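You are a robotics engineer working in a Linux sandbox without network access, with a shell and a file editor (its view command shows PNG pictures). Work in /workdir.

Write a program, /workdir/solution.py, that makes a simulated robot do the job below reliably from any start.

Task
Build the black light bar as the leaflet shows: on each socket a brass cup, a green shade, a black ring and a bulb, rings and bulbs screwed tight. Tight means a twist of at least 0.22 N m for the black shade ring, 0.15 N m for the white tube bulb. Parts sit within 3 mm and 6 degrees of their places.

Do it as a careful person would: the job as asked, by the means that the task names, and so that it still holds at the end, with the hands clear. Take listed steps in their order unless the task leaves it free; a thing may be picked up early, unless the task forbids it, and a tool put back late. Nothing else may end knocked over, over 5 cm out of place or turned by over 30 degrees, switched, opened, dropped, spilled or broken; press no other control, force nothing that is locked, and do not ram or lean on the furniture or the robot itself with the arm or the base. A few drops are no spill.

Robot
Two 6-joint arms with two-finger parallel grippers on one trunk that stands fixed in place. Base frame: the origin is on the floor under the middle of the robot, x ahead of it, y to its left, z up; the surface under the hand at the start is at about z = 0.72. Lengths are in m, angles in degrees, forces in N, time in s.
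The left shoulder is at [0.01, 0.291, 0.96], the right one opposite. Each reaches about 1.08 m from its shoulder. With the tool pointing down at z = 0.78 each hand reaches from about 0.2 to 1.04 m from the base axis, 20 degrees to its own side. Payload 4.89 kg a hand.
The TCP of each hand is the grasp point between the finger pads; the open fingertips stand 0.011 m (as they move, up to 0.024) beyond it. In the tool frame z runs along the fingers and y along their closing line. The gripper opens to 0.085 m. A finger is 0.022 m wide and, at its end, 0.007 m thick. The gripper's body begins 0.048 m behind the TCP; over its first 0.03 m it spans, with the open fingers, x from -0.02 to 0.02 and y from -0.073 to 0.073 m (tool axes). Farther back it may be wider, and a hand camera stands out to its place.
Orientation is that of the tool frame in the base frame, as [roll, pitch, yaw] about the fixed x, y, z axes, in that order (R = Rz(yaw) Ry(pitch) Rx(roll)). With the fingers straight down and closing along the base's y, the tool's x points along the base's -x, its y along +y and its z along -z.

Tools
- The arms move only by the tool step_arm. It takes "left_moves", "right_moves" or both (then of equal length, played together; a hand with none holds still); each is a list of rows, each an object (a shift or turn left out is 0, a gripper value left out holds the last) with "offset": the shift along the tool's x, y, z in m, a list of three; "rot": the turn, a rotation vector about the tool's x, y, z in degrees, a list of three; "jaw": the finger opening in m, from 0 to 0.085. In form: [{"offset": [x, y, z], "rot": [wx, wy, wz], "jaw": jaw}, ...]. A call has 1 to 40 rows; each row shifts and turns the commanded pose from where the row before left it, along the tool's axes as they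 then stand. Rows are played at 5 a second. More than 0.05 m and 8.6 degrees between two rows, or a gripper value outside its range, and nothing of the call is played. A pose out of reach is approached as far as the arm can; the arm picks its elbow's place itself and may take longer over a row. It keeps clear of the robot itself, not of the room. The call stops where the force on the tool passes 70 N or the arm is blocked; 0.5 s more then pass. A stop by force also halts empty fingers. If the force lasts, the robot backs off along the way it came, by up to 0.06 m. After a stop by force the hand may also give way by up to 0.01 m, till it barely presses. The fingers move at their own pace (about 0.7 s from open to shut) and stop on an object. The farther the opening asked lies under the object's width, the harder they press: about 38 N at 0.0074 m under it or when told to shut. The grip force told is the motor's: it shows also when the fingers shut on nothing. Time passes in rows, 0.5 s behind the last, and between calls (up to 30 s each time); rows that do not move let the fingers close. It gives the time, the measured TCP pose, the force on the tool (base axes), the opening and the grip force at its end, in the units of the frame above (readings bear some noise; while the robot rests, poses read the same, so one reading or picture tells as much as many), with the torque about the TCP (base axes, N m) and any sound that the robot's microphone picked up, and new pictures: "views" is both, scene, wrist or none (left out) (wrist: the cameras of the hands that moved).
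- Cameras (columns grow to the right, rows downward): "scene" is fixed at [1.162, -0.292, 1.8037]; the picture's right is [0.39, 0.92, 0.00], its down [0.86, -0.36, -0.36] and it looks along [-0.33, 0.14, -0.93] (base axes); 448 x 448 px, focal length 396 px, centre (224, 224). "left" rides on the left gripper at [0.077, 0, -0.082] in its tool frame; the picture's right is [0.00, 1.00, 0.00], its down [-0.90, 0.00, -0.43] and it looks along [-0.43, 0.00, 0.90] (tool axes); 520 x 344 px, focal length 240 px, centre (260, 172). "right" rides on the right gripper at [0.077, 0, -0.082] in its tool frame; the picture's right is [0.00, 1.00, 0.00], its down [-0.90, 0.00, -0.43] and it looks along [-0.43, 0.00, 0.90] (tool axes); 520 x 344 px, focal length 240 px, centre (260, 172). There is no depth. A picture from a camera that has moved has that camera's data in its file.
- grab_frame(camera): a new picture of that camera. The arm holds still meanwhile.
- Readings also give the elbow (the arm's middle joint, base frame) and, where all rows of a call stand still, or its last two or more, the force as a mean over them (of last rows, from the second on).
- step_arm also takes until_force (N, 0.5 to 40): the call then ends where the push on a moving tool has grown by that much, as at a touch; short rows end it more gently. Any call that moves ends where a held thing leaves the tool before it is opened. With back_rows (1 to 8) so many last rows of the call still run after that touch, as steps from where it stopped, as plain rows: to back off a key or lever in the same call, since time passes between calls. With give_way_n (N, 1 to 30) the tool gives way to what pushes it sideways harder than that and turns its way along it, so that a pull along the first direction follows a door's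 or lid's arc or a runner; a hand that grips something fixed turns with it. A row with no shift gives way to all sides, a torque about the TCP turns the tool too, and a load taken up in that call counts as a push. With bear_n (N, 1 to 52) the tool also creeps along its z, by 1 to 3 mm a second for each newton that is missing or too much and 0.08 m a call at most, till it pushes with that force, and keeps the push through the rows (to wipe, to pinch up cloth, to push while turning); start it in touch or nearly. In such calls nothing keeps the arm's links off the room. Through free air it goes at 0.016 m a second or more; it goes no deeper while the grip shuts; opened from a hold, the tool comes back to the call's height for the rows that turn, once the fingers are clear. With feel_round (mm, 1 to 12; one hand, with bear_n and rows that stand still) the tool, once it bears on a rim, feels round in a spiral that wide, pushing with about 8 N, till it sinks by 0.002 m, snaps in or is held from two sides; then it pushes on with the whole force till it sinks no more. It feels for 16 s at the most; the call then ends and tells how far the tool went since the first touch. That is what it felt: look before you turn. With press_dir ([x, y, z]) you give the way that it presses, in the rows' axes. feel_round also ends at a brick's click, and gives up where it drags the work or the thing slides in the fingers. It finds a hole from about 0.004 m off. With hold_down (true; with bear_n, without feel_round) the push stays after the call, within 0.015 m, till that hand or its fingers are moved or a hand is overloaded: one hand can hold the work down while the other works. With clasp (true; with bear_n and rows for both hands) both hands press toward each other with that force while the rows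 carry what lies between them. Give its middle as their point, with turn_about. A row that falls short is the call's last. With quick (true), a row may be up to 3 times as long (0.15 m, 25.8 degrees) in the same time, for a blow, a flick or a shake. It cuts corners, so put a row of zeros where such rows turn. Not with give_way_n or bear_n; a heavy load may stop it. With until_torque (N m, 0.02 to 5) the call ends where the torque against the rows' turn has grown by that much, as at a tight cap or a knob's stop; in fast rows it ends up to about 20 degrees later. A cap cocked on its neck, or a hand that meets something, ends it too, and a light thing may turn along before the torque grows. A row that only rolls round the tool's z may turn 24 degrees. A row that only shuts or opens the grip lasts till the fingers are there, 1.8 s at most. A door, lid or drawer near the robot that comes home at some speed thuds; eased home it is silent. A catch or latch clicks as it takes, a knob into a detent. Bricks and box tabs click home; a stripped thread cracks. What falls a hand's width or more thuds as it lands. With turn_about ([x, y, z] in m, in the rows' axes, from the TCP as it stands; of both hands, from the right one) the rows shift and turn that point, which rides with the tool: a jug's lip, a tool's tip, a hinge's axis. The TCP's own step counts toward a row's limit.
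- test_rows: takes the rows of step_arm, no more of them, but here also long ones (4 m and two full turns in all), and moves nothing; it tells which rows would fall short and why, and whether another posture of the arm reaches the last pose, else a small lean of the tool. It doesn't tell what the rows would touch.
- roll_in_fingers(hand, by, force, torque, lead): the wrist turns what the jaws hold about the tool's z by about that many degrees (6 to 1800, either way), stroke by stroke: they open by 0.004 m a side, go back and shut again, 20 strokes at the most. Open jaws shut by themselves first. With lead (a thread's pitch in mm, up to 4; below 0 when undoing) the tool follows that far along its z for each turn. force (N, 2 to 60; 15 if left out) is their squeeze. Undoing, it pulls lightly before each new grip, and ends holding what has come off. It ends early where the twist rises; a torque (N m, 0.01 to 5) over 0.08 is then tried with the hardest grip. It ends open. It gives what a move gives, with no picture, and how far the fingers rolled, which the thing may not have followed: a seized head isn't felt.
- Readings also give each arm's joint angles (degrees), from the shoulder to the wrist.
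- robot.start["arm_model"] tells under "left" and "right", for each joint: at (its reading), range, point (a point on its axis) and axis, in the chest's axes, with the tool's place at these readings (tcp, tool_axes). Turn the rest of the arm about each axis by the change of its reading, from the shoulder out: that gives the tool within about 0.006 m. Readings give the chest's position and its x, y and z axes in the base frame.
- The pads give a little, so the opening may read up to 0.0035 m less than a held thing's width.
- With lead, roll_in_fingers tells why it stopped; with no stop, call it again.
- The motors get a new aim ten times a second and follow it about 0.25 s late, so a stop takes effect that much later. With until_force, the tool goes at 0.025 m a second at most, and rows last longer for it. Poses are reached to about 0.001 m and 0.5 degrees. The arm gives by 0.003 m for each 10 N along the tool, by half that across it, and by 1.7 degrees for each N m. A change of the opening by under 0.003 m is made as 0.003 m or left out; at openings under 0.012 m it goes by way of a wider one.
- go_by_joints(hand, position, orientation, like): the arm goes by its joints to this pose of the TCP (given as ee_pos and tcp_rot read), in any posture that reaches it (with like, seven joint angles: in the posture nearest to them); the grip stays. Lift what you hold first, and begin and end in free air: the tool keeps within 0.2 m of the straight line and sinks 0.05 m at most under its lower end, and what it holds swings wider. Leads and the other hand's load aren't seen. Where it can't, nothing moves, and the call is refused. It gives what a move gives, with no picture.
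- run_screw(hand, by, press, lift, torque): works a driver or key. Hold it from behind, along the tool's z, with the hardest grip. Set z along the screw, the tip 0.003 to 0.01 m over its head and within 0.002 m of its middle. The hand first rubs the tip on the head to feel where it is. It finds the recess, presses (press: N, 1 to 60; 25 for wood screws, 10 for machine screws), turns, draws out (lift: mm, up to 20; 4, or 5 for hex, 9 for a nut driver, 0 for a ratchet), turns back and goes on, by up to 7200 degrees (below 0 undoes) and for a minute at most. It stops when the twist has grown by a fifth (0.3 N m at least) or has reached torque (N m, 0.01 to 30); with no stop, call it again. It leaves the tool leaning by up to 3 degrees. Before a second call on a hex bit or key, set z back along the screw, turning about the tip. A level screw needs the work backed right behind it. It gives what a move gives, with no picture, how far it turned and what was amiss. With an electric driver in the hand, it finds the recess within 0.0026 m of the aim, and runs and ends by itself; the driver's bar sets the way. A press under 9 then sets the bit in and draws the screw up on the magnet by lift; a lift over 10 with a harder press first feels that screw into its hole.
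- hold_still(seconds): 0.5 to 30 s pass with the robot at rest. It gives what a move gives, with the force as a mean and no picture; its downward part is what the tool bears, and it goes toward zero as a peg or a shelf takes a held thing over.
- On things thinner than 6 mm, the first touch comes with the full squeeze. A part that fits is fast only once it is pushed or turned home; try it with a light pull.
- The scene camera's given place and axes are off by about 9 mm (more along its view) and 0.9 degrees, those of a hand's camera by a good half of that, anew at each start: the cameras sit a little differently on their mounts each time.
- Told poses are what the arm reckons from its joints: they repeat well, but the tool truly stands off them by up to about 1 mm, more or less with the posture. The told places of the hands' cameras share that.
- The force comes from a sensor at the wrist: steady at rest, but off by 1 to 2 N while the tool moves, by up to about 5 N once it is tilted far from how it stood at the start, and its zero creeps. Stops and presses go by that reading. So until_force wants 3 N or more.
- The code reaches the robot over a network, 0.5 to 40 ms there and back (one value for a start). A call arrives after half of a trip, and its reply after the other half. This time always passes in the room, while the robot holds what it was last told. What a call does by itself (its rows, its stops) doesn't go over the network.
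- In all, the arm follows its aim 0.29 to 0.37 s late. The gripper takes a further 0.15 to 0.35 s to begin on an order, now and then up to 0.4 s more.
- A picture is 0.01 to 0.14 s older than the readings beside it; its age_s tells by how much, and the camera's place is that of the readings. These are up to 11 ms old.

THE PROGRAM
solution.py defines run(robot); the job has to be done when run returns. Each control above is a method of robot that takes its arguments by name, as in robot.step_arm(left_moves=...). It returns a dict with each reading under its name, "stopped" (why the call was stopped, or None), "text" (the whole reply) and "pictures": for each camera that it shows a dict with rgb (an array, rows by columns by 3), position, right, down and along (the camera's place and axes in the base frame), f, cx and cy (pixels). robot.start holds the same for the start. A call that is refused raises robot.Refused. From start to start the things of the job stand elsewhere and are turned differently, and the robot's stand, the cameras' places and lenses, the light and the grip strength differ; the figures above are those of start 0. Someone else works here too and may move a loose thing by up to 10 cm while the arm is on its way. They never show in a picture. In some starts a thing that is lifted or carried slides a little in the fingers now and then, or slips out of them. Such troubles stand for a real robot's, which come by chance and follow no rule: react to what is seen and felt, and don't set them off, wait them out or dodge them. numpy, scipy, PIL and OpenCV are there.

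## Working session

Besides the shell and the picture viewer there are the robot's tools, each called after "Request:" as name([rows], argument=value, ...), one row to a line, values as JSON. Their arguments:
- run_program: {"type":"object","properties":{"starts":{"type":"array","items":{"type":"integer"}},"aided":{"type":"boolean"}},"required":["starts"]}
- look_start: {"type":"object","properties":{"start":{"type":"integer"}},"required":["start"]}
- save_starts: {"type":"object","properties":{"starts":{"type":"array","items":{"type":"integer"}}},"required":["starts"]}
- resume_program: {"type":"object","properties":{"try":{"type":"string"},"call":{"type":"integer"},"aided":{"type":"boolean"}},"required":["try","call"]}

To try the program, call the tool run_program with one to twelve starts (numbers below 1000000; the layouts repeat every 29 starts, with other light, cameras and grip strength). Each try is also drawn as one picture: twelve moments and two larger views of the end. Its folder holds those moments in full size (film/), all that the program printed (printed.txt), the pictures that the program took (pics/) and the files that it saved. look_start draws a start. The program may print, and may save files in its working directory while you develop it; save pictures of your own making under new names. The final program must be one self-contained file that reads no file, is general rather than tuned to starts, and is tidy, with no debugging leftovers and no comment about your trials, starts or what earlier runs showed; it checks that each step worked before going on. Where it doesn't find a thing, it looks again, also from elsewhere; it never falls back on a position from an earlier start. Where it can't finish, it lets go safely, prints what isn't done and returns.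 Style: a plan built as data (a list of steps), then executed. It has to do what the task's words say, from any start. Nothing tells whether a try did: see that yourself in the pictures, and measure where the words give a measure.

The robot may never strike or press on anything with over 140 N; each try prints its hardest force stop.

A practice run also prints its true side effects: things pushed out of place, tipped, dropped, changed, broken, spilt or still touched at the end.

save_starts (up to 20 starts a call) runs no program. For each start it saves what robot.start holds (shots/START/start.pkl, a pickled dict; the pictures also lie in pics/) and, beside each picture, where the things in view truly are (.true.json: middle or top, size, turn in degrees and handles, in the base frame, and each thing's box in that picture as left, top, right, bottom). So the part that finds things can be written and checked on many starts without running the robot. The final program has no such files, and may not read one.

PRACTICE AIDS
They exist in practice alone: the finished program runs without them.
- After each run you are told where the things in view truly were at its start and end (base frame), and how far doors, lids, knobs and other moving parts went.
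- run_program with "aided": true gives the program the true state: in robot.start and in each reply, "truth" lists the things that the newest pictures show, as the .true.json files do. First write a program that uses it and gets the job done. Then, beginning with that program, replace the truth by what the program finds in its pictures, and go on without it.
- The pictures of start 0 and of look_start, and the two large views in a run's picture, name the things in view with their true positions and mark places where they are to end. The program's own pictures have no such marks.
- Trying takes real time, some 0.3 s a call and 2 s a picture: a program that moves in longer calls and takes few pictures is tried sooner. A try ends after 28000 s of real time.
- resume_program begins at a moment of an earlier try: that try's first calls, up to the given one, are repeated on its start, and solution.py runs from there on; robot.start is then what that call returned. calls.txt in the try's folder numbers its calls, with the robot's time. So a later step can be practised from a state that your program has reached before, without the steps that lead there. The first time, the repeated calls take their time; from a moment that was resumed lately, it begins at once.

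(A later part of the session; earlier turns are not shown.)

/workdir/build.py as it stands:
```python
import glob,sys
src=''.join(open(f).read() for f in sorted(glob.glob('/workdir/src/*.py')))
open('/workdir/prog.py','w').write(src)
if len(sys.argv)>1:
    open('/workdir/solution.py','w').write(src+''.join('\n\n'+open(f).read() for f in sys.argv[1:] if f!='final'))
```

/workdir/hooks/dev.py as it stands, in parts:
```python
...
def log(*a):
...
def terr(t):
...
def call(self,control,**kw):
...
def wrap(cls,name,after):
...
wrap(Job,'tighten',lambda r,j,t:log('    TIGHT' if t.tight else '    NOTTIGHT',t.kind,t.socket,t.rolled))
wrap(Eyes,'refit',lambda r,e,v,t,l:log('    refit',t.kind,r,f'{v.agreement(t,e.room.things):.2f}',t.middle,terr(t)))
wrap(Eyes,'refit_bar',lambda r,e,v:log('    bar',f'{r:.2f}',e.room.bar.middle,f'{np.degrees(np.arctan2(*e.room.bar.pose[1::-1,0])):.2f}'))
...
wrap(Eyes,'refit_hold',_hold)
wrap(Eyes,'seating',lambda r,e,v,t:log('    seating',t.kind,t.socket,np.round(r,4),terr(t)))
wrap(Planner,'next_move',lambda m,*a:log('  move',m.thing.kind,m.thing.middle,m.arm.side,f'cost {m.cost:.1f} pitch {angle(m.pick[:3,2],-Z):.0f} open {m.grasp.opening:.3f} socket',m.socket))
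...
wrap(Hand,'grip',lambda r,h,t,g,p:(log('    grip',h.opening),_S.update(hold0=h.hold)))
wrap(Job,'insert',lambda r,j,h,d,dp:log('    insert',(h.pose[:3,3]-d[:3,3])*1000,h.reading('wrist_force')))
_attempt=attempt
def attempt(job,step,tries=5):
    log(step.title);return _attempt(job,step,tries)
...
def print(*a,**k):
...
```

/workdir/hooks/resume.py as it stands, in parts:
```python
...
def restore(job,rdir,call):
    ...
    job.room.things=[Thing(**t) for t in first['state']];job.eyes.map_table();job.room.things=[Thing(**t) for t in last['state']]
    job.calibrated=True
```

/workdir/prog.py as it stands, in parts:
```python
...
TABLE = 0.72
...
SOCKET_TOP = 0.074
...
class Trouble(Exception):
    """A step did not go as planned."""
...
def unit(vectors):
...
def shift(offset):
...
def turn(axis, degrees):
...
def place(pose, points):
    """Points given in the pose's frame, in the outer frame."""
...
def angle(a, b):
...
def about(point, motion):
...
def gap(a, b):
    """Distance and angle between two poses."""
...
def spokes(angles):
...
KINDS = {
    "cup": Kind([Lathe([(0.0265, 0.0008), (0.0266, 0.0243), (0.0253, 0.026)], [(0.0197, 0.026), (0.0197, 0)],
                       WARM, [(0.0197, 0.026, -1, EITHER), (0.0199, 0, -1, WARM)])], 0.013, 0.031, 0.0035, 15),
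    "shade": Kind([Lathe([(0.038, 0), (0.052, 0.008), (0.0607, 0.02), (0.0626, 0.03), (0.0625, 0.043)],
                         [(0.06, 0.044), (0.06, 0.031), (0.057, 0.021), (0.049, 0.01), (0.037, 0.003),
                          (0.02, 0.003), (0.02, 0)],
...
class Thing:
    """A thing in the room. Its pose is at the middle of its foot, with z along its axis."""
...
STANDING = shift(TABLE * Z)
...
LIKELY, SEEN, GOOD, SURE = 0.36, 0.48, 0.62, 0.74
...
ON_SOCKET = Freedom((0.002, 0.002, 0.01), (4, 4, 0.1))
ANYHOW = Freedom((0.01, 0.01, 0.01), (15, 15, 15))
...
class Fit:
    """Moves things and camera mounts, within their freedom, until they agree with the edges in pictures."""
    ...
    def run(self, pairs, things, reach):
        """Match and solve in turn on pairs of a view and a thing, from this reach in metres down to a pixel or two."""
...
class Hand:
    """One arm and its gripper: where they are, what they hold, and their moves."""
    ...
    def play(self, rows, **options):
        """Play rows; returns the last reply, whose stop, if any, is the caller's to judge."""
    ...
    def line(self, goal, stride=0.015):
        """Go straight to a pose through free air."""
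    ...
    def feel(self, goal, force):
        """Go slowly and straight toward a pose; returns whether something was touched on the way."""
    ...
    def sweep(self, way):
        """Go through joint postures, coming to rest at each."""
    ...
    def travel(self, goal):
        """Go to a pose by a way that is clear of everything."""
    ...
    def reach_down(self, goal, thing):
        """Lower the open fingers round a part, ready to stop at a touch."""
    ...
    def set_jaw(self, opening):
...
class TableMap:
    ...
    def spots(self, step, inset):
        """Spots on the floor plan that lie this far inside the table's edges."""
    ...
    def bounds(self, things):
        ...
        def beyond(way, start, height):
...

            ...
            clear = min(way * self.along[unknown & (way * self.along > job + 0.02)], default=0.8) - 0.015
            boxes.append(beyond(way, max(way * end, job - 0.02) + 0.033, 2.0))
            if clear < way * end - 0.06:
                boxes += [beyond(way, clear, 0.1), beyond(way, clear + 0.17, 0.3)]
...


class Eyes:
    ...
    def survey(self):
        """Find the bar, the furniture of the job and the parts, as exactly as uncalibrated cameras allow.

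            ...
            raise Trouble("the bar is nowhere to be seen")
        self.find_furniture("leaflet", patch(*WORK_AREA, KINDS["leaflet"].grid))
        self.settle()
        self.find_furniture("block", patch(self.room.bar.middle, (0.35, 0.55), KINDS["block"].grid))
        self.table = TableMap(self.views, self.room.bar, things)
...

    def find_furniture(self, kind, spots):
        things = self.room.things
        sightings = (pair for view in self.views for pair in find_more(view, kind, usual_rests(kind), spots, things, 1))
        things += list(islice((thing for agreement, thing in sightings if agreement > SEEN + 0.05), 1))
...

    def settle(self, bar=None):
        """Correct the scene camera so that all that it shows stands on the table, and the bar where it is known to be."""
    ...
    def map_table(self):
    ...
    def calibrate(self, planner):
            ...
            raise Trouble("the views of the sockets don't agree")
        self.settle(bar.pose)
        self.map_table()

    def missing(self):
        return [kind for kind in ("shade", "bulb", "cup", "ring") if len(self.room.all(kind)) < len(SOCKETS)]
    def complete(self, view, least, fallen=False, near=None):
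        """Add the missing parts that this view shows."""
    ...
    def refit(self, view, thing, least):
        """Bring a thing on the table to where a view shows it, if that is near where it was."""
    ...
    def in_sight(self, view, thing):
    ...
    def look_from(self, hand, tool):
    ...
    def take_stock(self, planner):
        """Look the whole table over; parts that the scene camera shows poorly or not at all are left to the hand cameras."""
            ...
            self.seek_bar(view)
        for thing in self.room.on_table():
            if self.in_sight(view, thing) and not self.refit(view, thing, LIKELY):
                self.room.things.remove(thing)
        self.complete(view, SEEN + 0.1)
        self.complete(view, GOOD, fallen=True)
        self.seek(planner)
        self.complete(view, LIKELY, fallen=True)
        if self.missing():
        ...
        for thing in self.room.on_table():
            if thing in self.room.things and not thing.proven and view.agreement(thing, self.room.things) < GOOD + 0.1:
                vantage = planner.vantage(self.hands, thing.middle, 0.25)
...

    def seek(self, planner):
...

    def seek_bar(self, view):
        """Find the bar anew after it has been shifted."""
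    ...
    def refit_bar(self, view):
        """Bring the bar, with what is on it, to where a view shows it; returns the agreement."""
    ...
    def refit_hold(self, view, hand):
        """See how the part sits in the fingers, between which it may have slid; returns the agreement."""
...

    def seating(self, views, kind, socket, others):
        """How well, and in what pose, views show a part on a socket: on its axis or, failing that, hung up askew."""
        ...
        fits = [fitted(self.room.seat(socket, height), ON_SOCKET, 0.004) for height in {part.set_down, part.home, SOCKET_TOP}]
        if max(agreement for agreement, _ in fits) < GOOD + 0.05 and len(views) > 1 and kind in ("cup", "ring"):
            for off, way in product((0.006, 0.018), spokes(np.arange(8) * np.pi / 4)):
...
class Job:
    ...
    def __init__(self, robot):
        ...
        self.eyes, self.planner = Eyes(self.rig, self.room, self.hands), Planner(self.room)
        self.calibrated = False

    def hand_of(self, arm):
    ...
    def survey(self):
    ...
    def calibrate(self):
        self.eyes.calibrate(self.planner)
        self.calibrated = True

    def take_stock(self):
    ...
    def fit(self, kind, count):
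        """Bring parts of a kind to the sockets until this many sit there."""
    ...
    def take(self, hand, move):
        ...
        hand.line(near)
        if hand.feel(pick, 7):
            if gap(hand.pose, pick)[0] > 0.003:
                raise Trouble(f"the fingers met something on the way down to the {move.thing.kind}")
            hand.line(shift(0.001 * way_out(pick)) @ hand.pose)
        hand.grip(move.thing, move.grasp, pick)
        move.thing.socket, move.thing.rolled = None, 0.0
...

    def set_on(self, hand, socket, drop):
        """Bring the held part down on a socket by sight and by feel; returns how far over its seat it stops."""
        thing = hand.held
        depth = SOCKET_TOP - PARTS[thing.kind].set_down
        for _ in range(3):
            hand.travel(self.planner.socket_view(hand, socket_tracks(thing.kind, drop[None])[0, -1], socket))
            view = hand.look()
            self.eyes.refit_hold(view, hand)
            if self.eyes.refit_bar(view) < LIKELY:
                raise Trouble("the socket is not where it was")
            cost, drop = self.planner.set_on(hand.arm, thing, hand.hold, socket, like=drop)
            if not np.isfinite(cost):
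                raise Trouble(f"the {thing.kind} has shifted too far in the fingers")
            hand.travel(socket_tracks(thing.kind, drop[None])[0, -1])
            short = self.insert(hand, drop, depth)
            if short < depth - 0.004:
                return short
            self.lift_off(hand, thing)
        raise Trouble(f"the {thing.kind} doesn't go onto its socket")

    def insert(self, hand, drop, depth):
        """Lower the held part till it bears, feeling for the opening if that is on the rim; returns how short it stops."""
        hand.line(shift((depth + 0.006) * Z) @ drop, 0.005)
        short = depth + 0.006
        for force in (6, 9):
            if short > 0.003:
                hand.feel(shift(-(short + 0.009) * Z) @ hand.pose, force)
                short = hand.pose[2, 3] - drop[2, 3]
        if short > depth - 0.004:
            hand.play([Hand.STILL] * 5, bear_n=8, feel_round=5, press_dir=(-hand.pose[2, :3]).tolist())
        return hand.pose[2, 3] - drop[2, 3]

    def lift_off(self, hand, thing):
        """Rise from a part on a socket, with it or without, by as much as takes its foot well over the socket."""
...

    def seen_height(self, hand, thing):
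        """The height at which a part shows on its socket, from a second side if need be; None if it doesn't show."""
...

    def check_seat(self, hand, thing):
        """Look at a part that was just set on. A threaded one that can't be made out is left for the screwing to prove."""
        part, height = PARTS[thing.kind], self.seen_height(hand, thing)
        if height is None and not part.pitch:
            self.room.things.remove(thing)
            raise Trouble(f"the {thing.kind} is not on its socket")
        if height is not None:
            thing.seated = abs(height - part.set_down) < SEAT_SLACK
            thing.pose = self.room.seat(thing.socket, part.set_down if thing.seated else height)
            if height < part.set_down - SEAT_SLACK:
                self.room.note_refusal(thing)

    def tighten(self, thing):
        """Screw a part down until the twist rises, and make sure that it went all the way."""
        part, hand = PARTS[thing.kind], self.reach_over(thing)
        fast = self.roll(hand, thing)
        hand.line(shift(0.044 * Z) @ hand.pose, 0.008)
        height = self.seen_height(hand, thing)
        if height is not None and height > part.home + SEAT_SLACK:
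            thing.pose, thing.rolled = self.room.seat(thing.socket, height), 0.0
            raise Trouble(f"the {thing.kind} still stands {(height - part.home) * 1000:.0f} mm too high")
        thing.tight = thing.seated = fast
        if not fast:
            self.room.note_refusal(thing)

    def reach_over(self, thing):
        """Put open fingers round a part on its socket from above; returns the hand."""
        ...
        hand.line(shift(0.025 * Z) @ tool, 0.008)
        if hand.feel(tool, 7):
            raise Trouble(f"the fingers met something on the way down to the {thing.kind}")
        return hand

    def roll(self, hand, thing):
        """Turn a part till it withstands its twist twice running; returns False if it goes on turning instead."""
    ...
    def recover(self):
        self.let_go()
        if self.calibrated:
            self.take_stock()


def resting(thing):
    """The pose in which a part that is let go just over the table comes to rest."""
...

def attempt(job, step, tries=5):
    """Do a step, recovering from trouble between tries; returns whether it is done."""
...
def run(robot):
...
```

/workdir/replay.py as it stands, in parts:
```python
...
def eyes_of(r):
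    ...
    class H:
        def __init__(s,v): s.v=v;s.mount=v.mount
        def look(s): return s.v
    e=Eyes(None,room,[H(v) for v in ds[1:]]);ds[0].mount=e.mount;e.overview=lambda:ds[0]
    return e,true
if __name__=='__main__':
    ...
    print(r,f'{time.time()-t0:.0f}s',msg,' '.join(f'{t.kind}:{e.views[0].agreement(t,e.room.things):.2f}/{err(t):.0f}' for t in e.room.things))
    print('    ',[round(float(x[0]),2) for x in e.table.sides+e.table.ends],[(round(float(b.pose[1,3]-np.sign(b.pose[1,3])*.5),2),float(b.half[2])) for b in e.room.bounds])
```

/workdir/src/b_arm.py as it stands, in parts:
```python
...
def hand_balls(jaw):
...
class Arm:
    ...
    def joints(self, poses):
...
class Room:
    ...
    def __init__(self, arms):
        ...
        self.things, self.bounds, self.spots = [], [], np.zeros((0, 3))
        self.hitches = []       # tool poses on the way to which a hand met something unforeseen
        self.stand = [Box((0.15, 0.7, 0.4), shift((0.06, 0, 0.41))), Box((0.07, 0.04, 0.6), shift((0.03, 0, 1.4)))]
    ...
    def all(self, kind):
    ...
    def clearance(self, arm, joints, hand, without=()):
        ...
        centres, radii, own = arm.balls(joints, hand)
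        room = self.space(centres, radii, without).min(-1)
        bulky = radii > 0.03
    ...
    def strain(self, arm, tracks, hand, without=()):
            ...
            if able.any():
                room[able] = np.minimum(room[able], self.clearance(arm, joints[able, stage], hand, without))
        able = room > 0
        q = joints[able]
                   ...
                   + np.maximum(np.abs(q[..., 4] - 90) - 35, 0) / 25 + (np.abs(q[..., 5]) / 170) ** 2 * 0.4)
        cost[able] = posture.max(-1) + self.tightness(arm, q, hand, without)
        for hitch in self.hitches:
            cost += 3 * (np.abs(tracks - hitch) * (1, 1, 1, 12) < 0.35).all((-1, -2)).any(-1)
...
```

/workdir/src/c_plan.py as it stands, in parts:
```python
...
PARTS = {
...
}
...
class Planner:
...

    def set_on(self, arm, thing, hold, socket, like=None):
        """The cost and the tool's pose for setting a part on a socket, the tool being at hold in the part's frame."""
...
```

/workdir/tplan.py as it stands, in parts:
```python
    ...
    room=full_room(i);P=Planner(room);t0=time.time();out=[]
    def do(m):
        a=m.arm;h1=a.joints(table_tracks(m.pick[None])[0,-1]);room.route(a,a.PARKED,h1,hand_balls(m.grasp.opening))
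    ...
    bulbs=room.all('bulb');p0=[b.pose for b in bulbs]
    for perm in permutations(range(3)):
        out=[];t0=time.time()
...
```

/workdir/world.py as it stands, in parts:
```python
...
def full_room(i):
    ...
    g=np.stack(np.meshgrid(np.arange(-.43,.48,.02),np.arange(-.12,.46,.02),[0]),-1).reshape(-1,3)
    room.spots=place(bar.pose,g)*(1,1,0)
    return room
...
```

```bash
cd /workdir && export OMP_NUM_THREADS=1; cat > ed.py <<'E'
def sub(f,a,b):
    s=open(f).read();assert s.count(a)==1,(f,a,s.count(a));open(f,'w').write(s.replace(a,b))
def between(f,a,b,new):
    s=open(f).read();i=s.index(a);j=s.index(b,i) if b else len(s);open(f,'w').write(s[:i]+new+s[j:])
A,B,C,D,H,F,G=['src/'+n+'.py' for n in ('a_shapes','b_arm','c_plan','d_vision','e_hand','f_survey','g_job')]
E
python3 - <<'E'
from ed import *
sub(F,"view.agreement(thing, self.room.things) < GOOD + 0.1:","view.agreement(thing, self.room.things) < SURE:")
sub(F,"if max(agreement for agreement, _ in fits) < GOOD + 0.05 and","if max(agreement for agreement, _ in fits) < SURE and")
sub(F,'''        for thing in self.room.on_table():
            if self.in_sight(view, thing) and not self.refit(view, thing, LIKELY):
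                self.room.things.remove(thing)
        self.complete(view, SEEN + 0.1)
        self.complete(view, GOOD, fallen=True)
        self.seek(planner)
''','''        for thing in self.room.all("block") + self.room.on_table():
            if self.in_sight(view, thing) and not self.refit(view, thing, LIKELY):
                self.room.things.remove(thing)
        if not self.room.all("block"):
            self.find_furniture("block", self.table.spots(KINDS["block"].grid, 0.03), [view])
        self.complete(view, SEEN + 0.1)
        self.complete(view, GOOD, fallen=True)
        self.seek(planner)
        self.seek_on_sockets(planner)
''')
sub(F,'''    def find_furniture(self, kind, spots):
        things = self.room.things
        sightings = (pair for view in self.views for pair''','''    def find_furniture(self, kind, spots, views):
        things = self.room.things
        sightings = (pair for view in views for pair''')
sub(F,'''KINDS["leaflet"].grid))''','''KINDS["leaflet"].grid), self.views)''')
sub(F,'''(0.35, 0.55), KINDS["block"].grid))''','''(0.35, 0.55), KINDS["block"].grid), self.views)''')
sub(F,'''    def seek_bar(self, view):''','''    def seek_on_sockets(self, planner):
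        for kind in self.missing():
            for socket in self.room.open_to(Thing(kind, STANDING)):
                thing = Thing(kind, self.room.seat(socket, SOCKET_TOP), socket=socket)
                if kind in self.missing():
                    self.room.things.append(thing)
                    if not self.inspect(thing, [], self.hands, planner):
                        self.room.things.remove(thing)

    def seek_bar(self, view):''')
between(F,'    def seating(',None,'''    def seating(self, views, thing):
        """How well, and in what pose, views show a part on its socket: on the axis or, failing that, hung up askew."""
        def fitted(pose, freedom, reach):
            trial = Thing(thing.kind, pose)
            Fit({trial: freedom}).run([(view, trial) for view in views], others, reach)
            return np.mean([view.agreement(trial, others) for view in views]), trial.pose

        part, others, top = PARTS[thing.kind], self.room.without(thing), self.room.seat(thing.socket, SOCKET_TOP)
        fits = [fitted(self.room.seat(thing.socket, height), ON_SOCKET, 0.004) for height in {part.set_down, part.home, SOCKET_TOP}]
        if max(agreement for agreement, _ in fits) < SURE and len(views) > 1 and thing.kind in ("cup", "ring"):
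            for off, way in product((0.006, 0.018), spokes(np.arange(8) * np.pi / 4)):
                askew = shift(off * way) @ about(top[:3, 3], turn(np.cross(Z, way), 29)) @ top @ shift(-0.008 * Z)
                fits.append(fitted(askew, ANYHOW, 0.006))
        return max(fits, key=lambda fit: fit[0])

    def inspect(self, thing, views, hands, planner):
        """See how a part sits on its socket, from a second side if there is doubt; returns whether it is there at all."""
        agreement, pose = self.seating(views, thing) if views else (0.0, None)
        for _ in range(2 - len(views)):
            vantage = agreement < SURE and planner.vantage(hands, thing.middle, 0.2, *views)
            if vantage:
                views = views + [self.look_from(*vantage)]
                agreement, pose = self.seating(views, thing)
        if agreement > SEEN + 0.05:
            seat = self.room.seat(thing.socket, PARTS[thing.kind].set_down)
            thing.seated = gap(seat, pose)[0] < SEAT_SLACK and angle(pose[:3, 2], Z) < 10
            thing.pose = seat if thing.seated else pose
        return agreement > SEEN + 0.05
''')
sub(G,'''        if hand.feel(pick, 7):
            if gap(hand.pose, pick)[0] > 0.003:
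                raise Trouble(f"the fingers met something on the way down to the {move.thing.kind}")
            hand.line(shift(0.001 * way_out(pick)) @ hand.pose)
''','''        hand.reach_down(pick, move.thing)
''')
sub(G,'''        if hand.feel(tool, 7):
            raise Trouble(f"the fingers met something on the way down to the {thing.kind}")
''','''        hand.reach_down(tool, thing)
''')
between(G,'    def set_on(','    def lift_off(','''    def set_on(self, hand, socket, drop):
        """Bring the held part down on a socket by sight and by feel; returns how far over its seat it stops."""
        thing = hand.held
        for miss in (0, 0.004, -0.004):     # a part may slide unseen along the camera's line of sight
            hand.travel(self.planner.socket_view(hand, socket_tracks(thing.kind, drop[None])[0, -1], socket))
            view = hand.look()
            self.eyes.refit_hold(view, hand)
            if self.eyes.refit_bar(view) < LIKELY:
                raise Trouble("the socket is not where it was")
            cost, drop = self.planner.set_on(hand.arm, thing, hand.hold, socket, like=drop)
            if not np.isfinite(cost):
                raise Trouble(f"the {thing.kind} has shifted too far in the fingers")
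            aim = shift(miss * unit(np.cross(drop[:3, 1], Z))) @ drop
            hand.travel(socket_tracks(thing.kind, aim[None])[0, -1])
            if self.insert(hand, aim):
                return hand.pose[2, 3] - drop[2, 3]
            self.lift_off(hand, thing)
        raise Trouble(f"the {thing.kind} doesn't go onto its socket")

    def insert(self, hand, drop):
        """Lower the held part till it bears, feeling for the opening if it stops short; returns whether it is in."""
        depth = SOCKET_TOP - PARTS[hand.held.kind].set_down
        hand.line(shift((depth + 0.006) * Z) @ drop, 0.005)
        for force in (6, 9):
            hand.feel(shift((drop[2, 3] - 0.009 - hand.pose[2, 3]) * Z) @ hand.pose, force)
            if hand.pose[2, 3] - drop[2, 3] < 0.003:
                return True
        felt = hand.play([Hand.STILL] * 5, bear_n=8, feel_round=5, press_dir=(-hand.pose[2, :3]).tolist())["stopped"]
        return hand.pose[2, 3] - drop[2, 3] < (depth - 0.005 if "held from two sides" in (felt or "") else 0.004)

''')
between(G,'    def seen_height(','    def reach_over(','''    def check_seat(self, hand, thing):
        """Look at a part that was just let go on its socket. One that doesn't sit right stays loose, to be taken again."""
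        if not self.eyes.inspect(thing, [hand.look()], [hand], self.planner):
            self.room.things.remove(thing)
            raise Trouble(f"the {thing.kind} is not on its socket")
        if thing.pose[2, 3] < TABLE + PARTS[thing.kind].set_down - SEAT_SLACK:
            self.room.note_refusal(thing)

    def tighten(self, thing):
        """Screw a part down until the twist rises. One that jams before the end of its thread is undone again."""
        part, hand = PARTS[thing.kind], self.reach_over(thing)
        fast = self.roll(hand, thing)
        jammed = fast and thing.rolled < 0.7 * part.thread
        if jammed:
            self.rig.call("roll_in_fingers", hand=hand.side, by=-thing.rolled - 360, force=30, lead=-part.pitch)
            hand.set_jaw(part.width + 0.01)
            thing.pose = self.room.seat(thing.socket, part.set_down)
        elif not fast:
            self.room.note_refusal(thing)
        thing.tight = thing.seated = fast and not jammed
        hand.line(shift(0.044 * Z) @ hand.pose, 0.008)

''')
sub(G,'''        if self.calibrated:
            self.take_stock()
''','''        if self.calibrated:
            self.take_stock()
        else:
            self.survey()
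''')
sub(G,"def attempt(job, step, tries=5):","def attempt(job, step, tries=7):")
sub('hooks/dev.py',"def attempt(job,step,tries=5):","def attempt(job,step,tries=7):")
sub('hooks/dev.py',"wrap(Eyes,'seating',lambda r,e,v,t:log('    seating',t.kind,t.socket,np.round(r,4),terr(t)))","wrap(Eyes,'seating',lambda r,e,v,t:log('    seating',t.kind,t.socket,f'{r[0]:.2f} {r[1][2,3]-TABLE:.4f}',terr(Thing(t.kind,r[1]))))")
sub('hooks/dev.py',"lambda r,j,h,d,dp:log('    insert',","lambda r,j,h,d:log('    insert',r,")
sub('hooks/dev.py',"wrap(Eyes,'refit',lambda r,e,v,t,l:log(","wrap(Eyes,'refit',lambda r,e,v,t,l:(v.mount is not e.mount or not r) and log(")
sub('replay.py',"def look(s): return s.v","def look(s): return s.v\n        def sweep(s,w): pass\n        joints=None")
sub('replay.py',"round(float(x[0]),2)","round(float(x),2)")
E
python3 build.py; (python3 replay.py 24_29 24_30 24_32 24_35 24_36 24_37 > /tmp/r1.txt & python3 replay.py 24_39 24_43 24_46 24_51 24_54 24_57 > /tmp/r2.txt; wait); cat /tmp/r1.txt /tmp/r2.txt | sed 's/shade/s/g; s/bulb/b/g; s/cup/c/g; s/ring/r/g' | cut -c1-230
```

```text
24_29 14s  bar:0.95/8 leaflet:0.98/7 block:0.93/9 s:0.86/8 s:0.80/9 s:0.74/9 b:0.83/6 b:0.82/10 b:0.75/8 c:0.82/8 c:0.71/5 c:0.72/7 r:0.81/7 r:0.76/8 r:0.72/7
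     [-0.18, 0.52, -0.49, 0.81] [(-0.64, 2.0), (0.73, 2.0), (0.41, 0.1), (0.58, 0.3)]
24_30 15s  bar:0.89/6 leaflet:0.96/7 block:0.85/7 s:0.82/5 s:0.80/5 s:0.78/5 b:0.98/7 b:0.81/6 b:0.73/7 c:0.87/5 c:0.85/6 c:0.74/5 r:0.78/7 r:0.75/6 r:0.60/6
     [-0.18, 0.49, -0.48, 0.79] [(-0.72, 2.0), (0.61, 2.0), (0.31, 0.1), (0.48, 0.3)]
24_32 14s  bar:0.89/10 leaflet:0.91/12 block:0.90/10 s:0.85/12 s:0.79/11 s:0.75/10 b:0.88/11 b:0.87/9 b:0.83/10 c:0.85/12 c:0.85/10 c:0.83/12 r:0.84/11 r:0.82/12 r:0.82/10
     [-0.49, 0.2, -0.81, 0.49] [(0.73, 2.0), (0.41, 0.1), (0.58, 0.3), (-0.63, 2.0)]
24_35 13s  bar:0.88/5 leaflet:0.96/4 block:0.86/5 s:0.79/6 s:0.74/7 s:0.74/5 b:0.80/3 b:0.81/3 b:0.77/5 c:0.74/6 c:0.70/6 c:0.70/7 r:0.80/7 r:0.79/8 r:0.78/8
     [-0.18, 0.52, -0.48, 0.81] [(0.63, 2.0), (-0.73, 2.0), (-0.41, 0.1), (-0.58, 0.3)]
24_36 12s  bar:0.83/7 leaflet:0.96/2 block:0.80/5 s:0.77/7 s:0.76/5 s:0.73/9 b:0.98/5 b:0.87/8 b:0.80/9 c:0.78/10 c:0.78/7 c:0.72/9 r:0.73/13 r:0.70/12 r:0.57/12
     [-0.51, 0.18, -0.8, 0.49] [(0.72, 2.0), (0.41, 0.1), (0.58, 0.3), (-0.63, 2.0)]
24_37 13s  bar:0.92/4 leaflet:0.98/4 block:0.86/1 s:0.85/6 s:0.81/4 s:0.77/3 b:0.86/2 b:0.78/3 b:0.79/2 c:0.93/3 c:0.85/7 c:0.82/6 r:0.84/7 r:0.82/8 r:0.51/5
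     [-0.51, 0.18, -0.81, 0.49] [(0.73, 2.0), (0.4, 0.1), (0.57, 0.3), (-0.64, 2.0)]
24_39 13s  bar:0.88/11 leaflet:0.91/14 block:0.89/8 s:0.79/13 s:0.73/11 s:0.72/10 b:0.96/9 b:0.90/10 b:0.89/7 c:0.81/15 c:0.80/15 c:0.74/14 r:0.82/14 r:0.81/14 r:0.77/11
     [-0.51, 0.18, -0.78, 0.48] [(0.7, 2.0), (0.41, 0.1), (0.58, 0.3), (-0.63, 2.0)]
24_43 14s  bar:0.82/14 leaflet:0.93/17 block:0.85/13 s:0.75/16 s:0.77/16 s:0.73/15 b:0.84/16 b:0.81/14 b:0.78/13 c:0.84/17 c:0.83/16 c:0.80/17 r:0.76/18 r:0.60/12 r:0.46/6
     [-0.2, 0.51, -0.51, 0.81] [(-0.64, 2.0), (0.74, 2.0), (0.42, 0.1), (0.59, 0.3)]
24_46 15s  bar:0.92/10 leaflet:0.98/10 block:0.86/9 s:0.84/12 s:0.83/11 s:0.76/10 b:0.98/9 b:0.86/10 b:0.82/9 c:0.88/9 c:0.80/11 c:0.73/11 r:0.81/12 r:0.82/13 r:0.79/12
     [-0.51, 0.18, -0.81, 0.48] [(0.72, 2.0), (0.4, 0.1), (0.57, 0.3), (-0.63, 2.0)]
24_51 14s  bar:0.83/26 leaflet:0.96/23 block:0.83/25 s:0.78/25 s:0.77/27 s:0.73/24 b:0.83/24 b:0.83/26 b:0.80/27 c:0.80/26 c:0.78/27 c:0.66/26 r:0.74/30 r:0.67/30 r:0.52/32
     [-0.53, 0.18, -0.78, 0.48] [(0.62, 2.0), (0.33, 0.1), (0.5, 0.3), (-0.7, 2.0)]
24_54 11s  bar:0.84/3 leaflet:0.90/4 block:0.76/4 s:0.79/3 s:0.73/3 s:0.71/2 b:0.85/4 b:0.77/5 b:0.77/4 c:0.79/2 c:0.79/1 c:0.74/2 r:0.78/2 r:0.73/1 r:0.70/1
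     [-0.18, 0.51, -0.48, 0.81] [(-0.68, 2.0), (0.68, 2.0), (0.35, 0.1), (0.52, 0.3)]
24_57 14s  bar:0.85/16 leaflet:0.92/19 block:0.80/17 s:0.76/17 s:0.75/18 s:0.74/17 b:0.90/17 b:0.86/16 b:0.84/18 c:0.79/19 c:0.74/15 c:0.72/16 r:0.78/19 r:0.71/18 r:0.73/19
     [-0.51, 0.18, -0.8, 0.51] [(0.63, 2.0), (0.32, 0.1), (0.49, 0.3), (-0.73, 2.0)]
```

```bash
cd /workdir && export OMP_NUM_THREADS=1; python3 - <<'E'
from ed import *
sub(F,'''            boxes.append(beyond(way, max(way * end, job - 0.02) + 0.033, 2.0))
''','''            if way * end < self.along[-1] - 0.06:
                boxes.append(beyond(way, max(way * end, job - 0.02) + 0.033, 2.0))
''')
sub(B,'''        self.hitches = []       # tool''','''        self.doubt = 0.02       # how far off their places may be, as long as the cameras aren't calibrated
        self.hitches = []       # tool''')
sub(B,"room = self.space(centres, radii, without).min(-1)","room = self.space(centres, radii + self.doubt, without).min(-1)")
sub(F,'''        self.settle(bar.pose)
        self.map_table()
''','''        self.settle(bar.pose)
        self.map_table()
        self.room.doubt = 0.0
''')
sub(G,'''        self.calibrated = False
''','')
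sub(G,'''        self.calibrated = True
''','')
sub(G,'''        if self.calibrated:
            self.take_stock()
        else:
            self.survey()
''','''        if self.room.doubt:
            self.survey()
        else:
            self.take_stock()
''')
sub('hooks/resume.py',"job.calibrated=True","job.room.doubt=0.0")
sub('world.py',"    room.spots=place(bar.pose,g)*(1,1,0)","    room.spots=place(bar.pose,g)*(1,1,0);room.doubt=0.0")
E
python3 build.py; (timeout 570 python3 tplan.py 0 28 1 7 8 > /tmp/p1.txt 2>&1 & timeout 570 python3 tplan.py 10 22 25 3 6 > /tmp/p2.txt 2>&1; wait); cat /tmp/p1.txt /tmp/p2.txt | grep -v "^    (.*[0-9]\]$" | cut -c1-260
```

```text
0 15s cR0.2/0>0 cR0.7/14>1 cR2.0/28>2 EARLY bR6.3/30* sR0.0/0>0 sR0.0/0>1 sL0.0/0>2 rR0.6/0>0[r0] rR0.9/7>1[r0] rR1.5/14>2[l3]
28 8s cR0.4/7>0 cR0.4/7>2 cR0.9/14>1 sR0.0/0>1 sR0.0/0>0 sR0.0/0>2 rR0.6/0>0[r0] rR0.7/0>1[r0] rR0.9/7>2[r0]
    (1, 2, 0) 19s bL2.1/29>2[r0] bR5.7/9* bR0.6/36>1[r0] bL3.2/31* !!! no free way for the right arm
    (2, 1, 0) 17s bL2.1/29>2>1[r0] bR5.7/9* bR0.5/36>2[r0] bL3.2/31* !!! no free way for the right arm
1 20s cR0.2/0>2 cR0.4/7>0 cR0.4/7>1 EARLY bR3.8/13* sR0.0/0>0 sR0.0/0>2 sR0.0/0>1 rR0.6/0>2[r0] rR1.1/7>1[r0] rR2.4/7>0[r0]
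7 16s cR0.2/0>0 cR0.8/14>1 cR3.1/28>2 EARLY bR7.9/31* sR0.0/0>0 sR0.0/0>1 sL0.0/0>2 rR0.7/0>0[r0] rR2.0/21>1[r0] rR2.0/21>2[l3]
8 12s cR0.2/0>0 cR0.4/7>1 cR1.7/21>2 EARLY rR4.4/14* sR0.0/0>0 sR0.0/0>1 sL0.0/0>2 rR0.8/7>1[r0] rR0.9/7>0[r0] rR1.9/14>2[l3]
10 21s cR0.2/0>0 cR1.3/21>2 cR2.0/28>1 EARLY rR6.7/28* EARLY bL6.9/31* sR0.0/0>0 sR0.0/0>1 sL0.0/0>2 rR0.6/0>0[r0] rR0.9/7>1[r0] rR1.5/14>2[l3]
22 23s cR0.4/7>0 cR0.6/7>1 cR1.0/14>2 EARLY bR5.5/18* sR0.0/0>0 sR0.0/0>1 sR0.0/0>2 rR0.6/0>0[r0] rR0.8/0>1[r0] rR3.8/28>2[r0]
25 21s cR0.2/0>0 cR0.2/0>1 cR0.4/7>2 EARLY bR5.2/22* sR0.0/0>1 sR0.0/0>0 sL0.0/0>2 rR0.9/7>1[r0] rR1.0/7>0[r0] rR1.4/14>2[r0]
3 9s cR0.2/0>1 cR0.4/7>2 cR0.7/7>0 sR0.0/0>0 sL0.0/0>2 sR0.0/0>1 rR0.6/0>0[r0] rR1.2/14>2[l0] rR1.6/14>1[r0]
6 9s cL0.2/0>0 cL0.3/0>1 cL0.8/7>2 sL0.0/0>0 sR0.0/0>1 sL0.0/0>2 rL0.6/0>0[r0] rL0.8/7>1[r0] rL2.0/21>2[l0]
```

```bash
cd /workdir && export OMP_NUM_THREADS=1; sed 's/for perm in permutations(range(3)):/for perm in [(1,2,0)]:/; s/    def do(m):/    def do(m):\n        global M;M=m/' tplan.py > tp28.py; cat >> tp28.py <<'E'
m=M;a=m.arm;hb=hand_balls(m.grasp.opening);print(m.thing.middle,m.pick,m.cost,m.socket)
tr=table_tracks(m.pick[None])[0]
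for t in tr: print(t[:3,3],why(room,a,t,hb,(m.thing,)), room.clearance(a,a.joints(t),hb))
hov=tr[-1];home=unit((a.base-hov[:3,3])*(1,1,0))
for up in (.025,.05,.08,.12,.18,.26):
    for back in (0,.1): 
        t=shift(up*Z+back*home)@hov;print(up,back,why(room,a,t,hb),room.clearance(a,a.joints(t),hb).round(3))
E
python3 tp28.py 28 | cut -c1-200
```

```text
28 8s cR0.4/7>0 cR0.4/7>2 cR0.9/14>1 sR0.0/0>1 sR0.0/0>0 sR0.0/0>2 rR0.6/0>0[r0] rR0.7/0>1[r0] rR0.9/7>2[r0]
    (1, 2, 0) 18s bL2.1/29>2[r0] bR5.7/9* bR0.6/36>1[r0] bL3.2/31* !!! no free way for the right arm
[0.39  0.12  0.742] [[-0.1986 -0.9511 -0.2367  0.3977]
 [-0.6113  0.309  -0.7286  0.1436]
 [ 0.766  -0.     -0.6428  0.7481]
 [ 0.      0.      0.      1.    ]] 0.33485458707389 0
[0.3977 0.1436 0.7481] [ 53.  68.  42.  62. 105. -13.] table:2:7.0 bound1:31:26.2 leaflet:-8:38.7 0.0021600121106127995
[0.3977 0.1436 0.7681] [ 53.  67.  42.  61. 105. -13.] table:2:27.0 bound1:30:42.5 leaflet:-8:48.0 0.0017579071369371313
[0.3977 0.1436 0.7931] [ 53.  65.  42.  59. 105. -13.] table:2:52.0 bound1:33:58.1 own:-1:59.7 0.0015054633168935863
[0.3977 0.1436 0.8331] [ 53.  63.  40.  55. 105. -13.] own:-1:56.4 bound1:33:77.2 leaflet:-8:85.0 0.0016077304249747862
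0.025 0 [ 53.  62.  38.  52. 105. -13.] own:-1:54.2 bulb:2:74.9 bound1:32:92.8 0.002
0.025 0.1 [ 52.  46.  69.  67. 105. -13.] own:-1:63.5 leaflet:-5:71.8 bulb:15:87.3 -0.008
0.05 0 [ 53.  61.  36.  49. 105. -13.] own:-1:51.9 bulb:2:98.4 bound1:32:108.7 0.002
0.05 0.1 [ 52.  44.  68.  64. 105. -13.] own:-1:63.0 leaflet:25:86.4 bulb:15:110.9 -0.005
0.08 0 [ 53.  61.  33.  45. 105. -13.] own:-1:47.9 leaflet:23:120.5 bulb:2:127.2 0.001
0.08 0.1 [ 52.  43.  66.  61. 105. -13.] own:-1:60.0 leaflet:25:75.6 bulb:15:139.9 -0.001
0.12 0 [ 53.  60.  28.  40. 105. -13.] own:-1:39.4 leaflet:19:109.4 bound1:32:163.6 0.001
0.12 0.1 [ 52.  41.  63.  56. 105. -13.] own:-1:56.0 leaflet:25:71.8 bulb:15:179.1 0.005
0.18 0 [ 53.  64.  12.  28. 105. -13.] own:-1:22.1 leaflet:19:107.2 bound2:1:202.6 0.002
0.18 0.1 [ 52.  40.  57.  48. 105. -13.] own:-1:49.5 leaflet:24:84.6 bulb:15:238.3 0.011
0.26 0 range [ 53.  nan  nan  nan 105. -13.] nan
0.26 0.1 [ 52.  39.  46.  37. 105. -13.] own:-1:33.5 leaflet:15:132.5 table:-19:312.5 0.012
```

```bash
cd /workdir && export OMP_NUM_THREADS=1; python3 - <<'E'
from ed import *
sub(B,'''                room[able] = np.minimum(room[able], self.clearance(arm, joints[able, stage], hand, without))
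''','''                room[able] = self.clearance(arm, joints[able, stage], hand, without)
''')
sub(B,'''        cost[able] = posture.max(-1) + self.tightness(arm, q, hand, without)
''','''        hemmed_in = np.maximum(1 - room[able] / 0.014, 0)       # at the last pose, from which the arm travels on
        cost[able] = posture.max(-1) + self.tightness(arm, q, hand, without) + 2 * hemmed_in
''')
E
python3 build.py; timeout 570 python3 tplan.py 28 | cut -c1-200; python3 build.py hooks/dev.py; cat > summ.py <<'E'
import sys,glob,re
for d in sorted(glob.glob(f'/workdir/runs/{int(sys.argv[1]):03d}_start*'),key=lambda d:int(d.split('start')[1])):
    L=open(d+'/log.txt').read().splitlines();s=int(d.split('start')[1])
    print(f'== {s} (layout {s%29})',L[-1][:90],'tight:',[round(float(l.split()[-1])) for l in L if ' TIGHT' in l])
    for l in L:
        if ('!!!' in l and 'is built' not in l) or 'STRUCK' in l or 'NOTTIGHT' in l or 'insert False' in l or 'thud' in l: print('   ',l[:190])
    p=open(d+'/printed.txt').read()
    if 'Traceback' in p: print(p[-900:])
E
```

```text
28 8s cR0.4/7>0 cR0.4/7>2 cR0.9/14>1 sR0.0/0>1 sR0.0/0>0 sR0.0/0>2 rR0.6/0>0[r0] rR0.7/0>1[r0] rR0.9/7>2[r0]
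    (0, 1, 2) 20s bL2.1/29>2>1[r0] bR5.7/9* bR0.5/36>2>0[r0] bR3.1/31* bL0.4/29>2[r0]
    (0, 2, 1) 21s bL2.1/29>2[r0] bR5.7/9* bR0.6/36>1>0[r0] bR3.1/31* bL0.5/36>1[r0]
    (1, 0, 2) 21s bL2.1/29>2>1! bR0.0/36>0[r0] bR5.7/9* bR0.5/36>2>1[r0] bR3.1/31* bL0.4/29>2[r0]
    (1, 2, 0) 19s bL2.1/29>2[r0] bR5.7/9* bR0.6/36>1[r0] bL3.4/31* bR0.3/43>0[r0]
    (2, 0, 1) 21s bL2.1/29>2>1! bR0.0/36>0[r0] bR5.7/9* bR0.5/36>2[r0] bR3.1/31* bL0.5/36>1[r0]
    (2, 1, 0) 18s bL2.1/29>2>1[r0] bR5.7/9* bR0.5/36>2[r0] bL3.4/31* bR0.3/43>0[r0]
```

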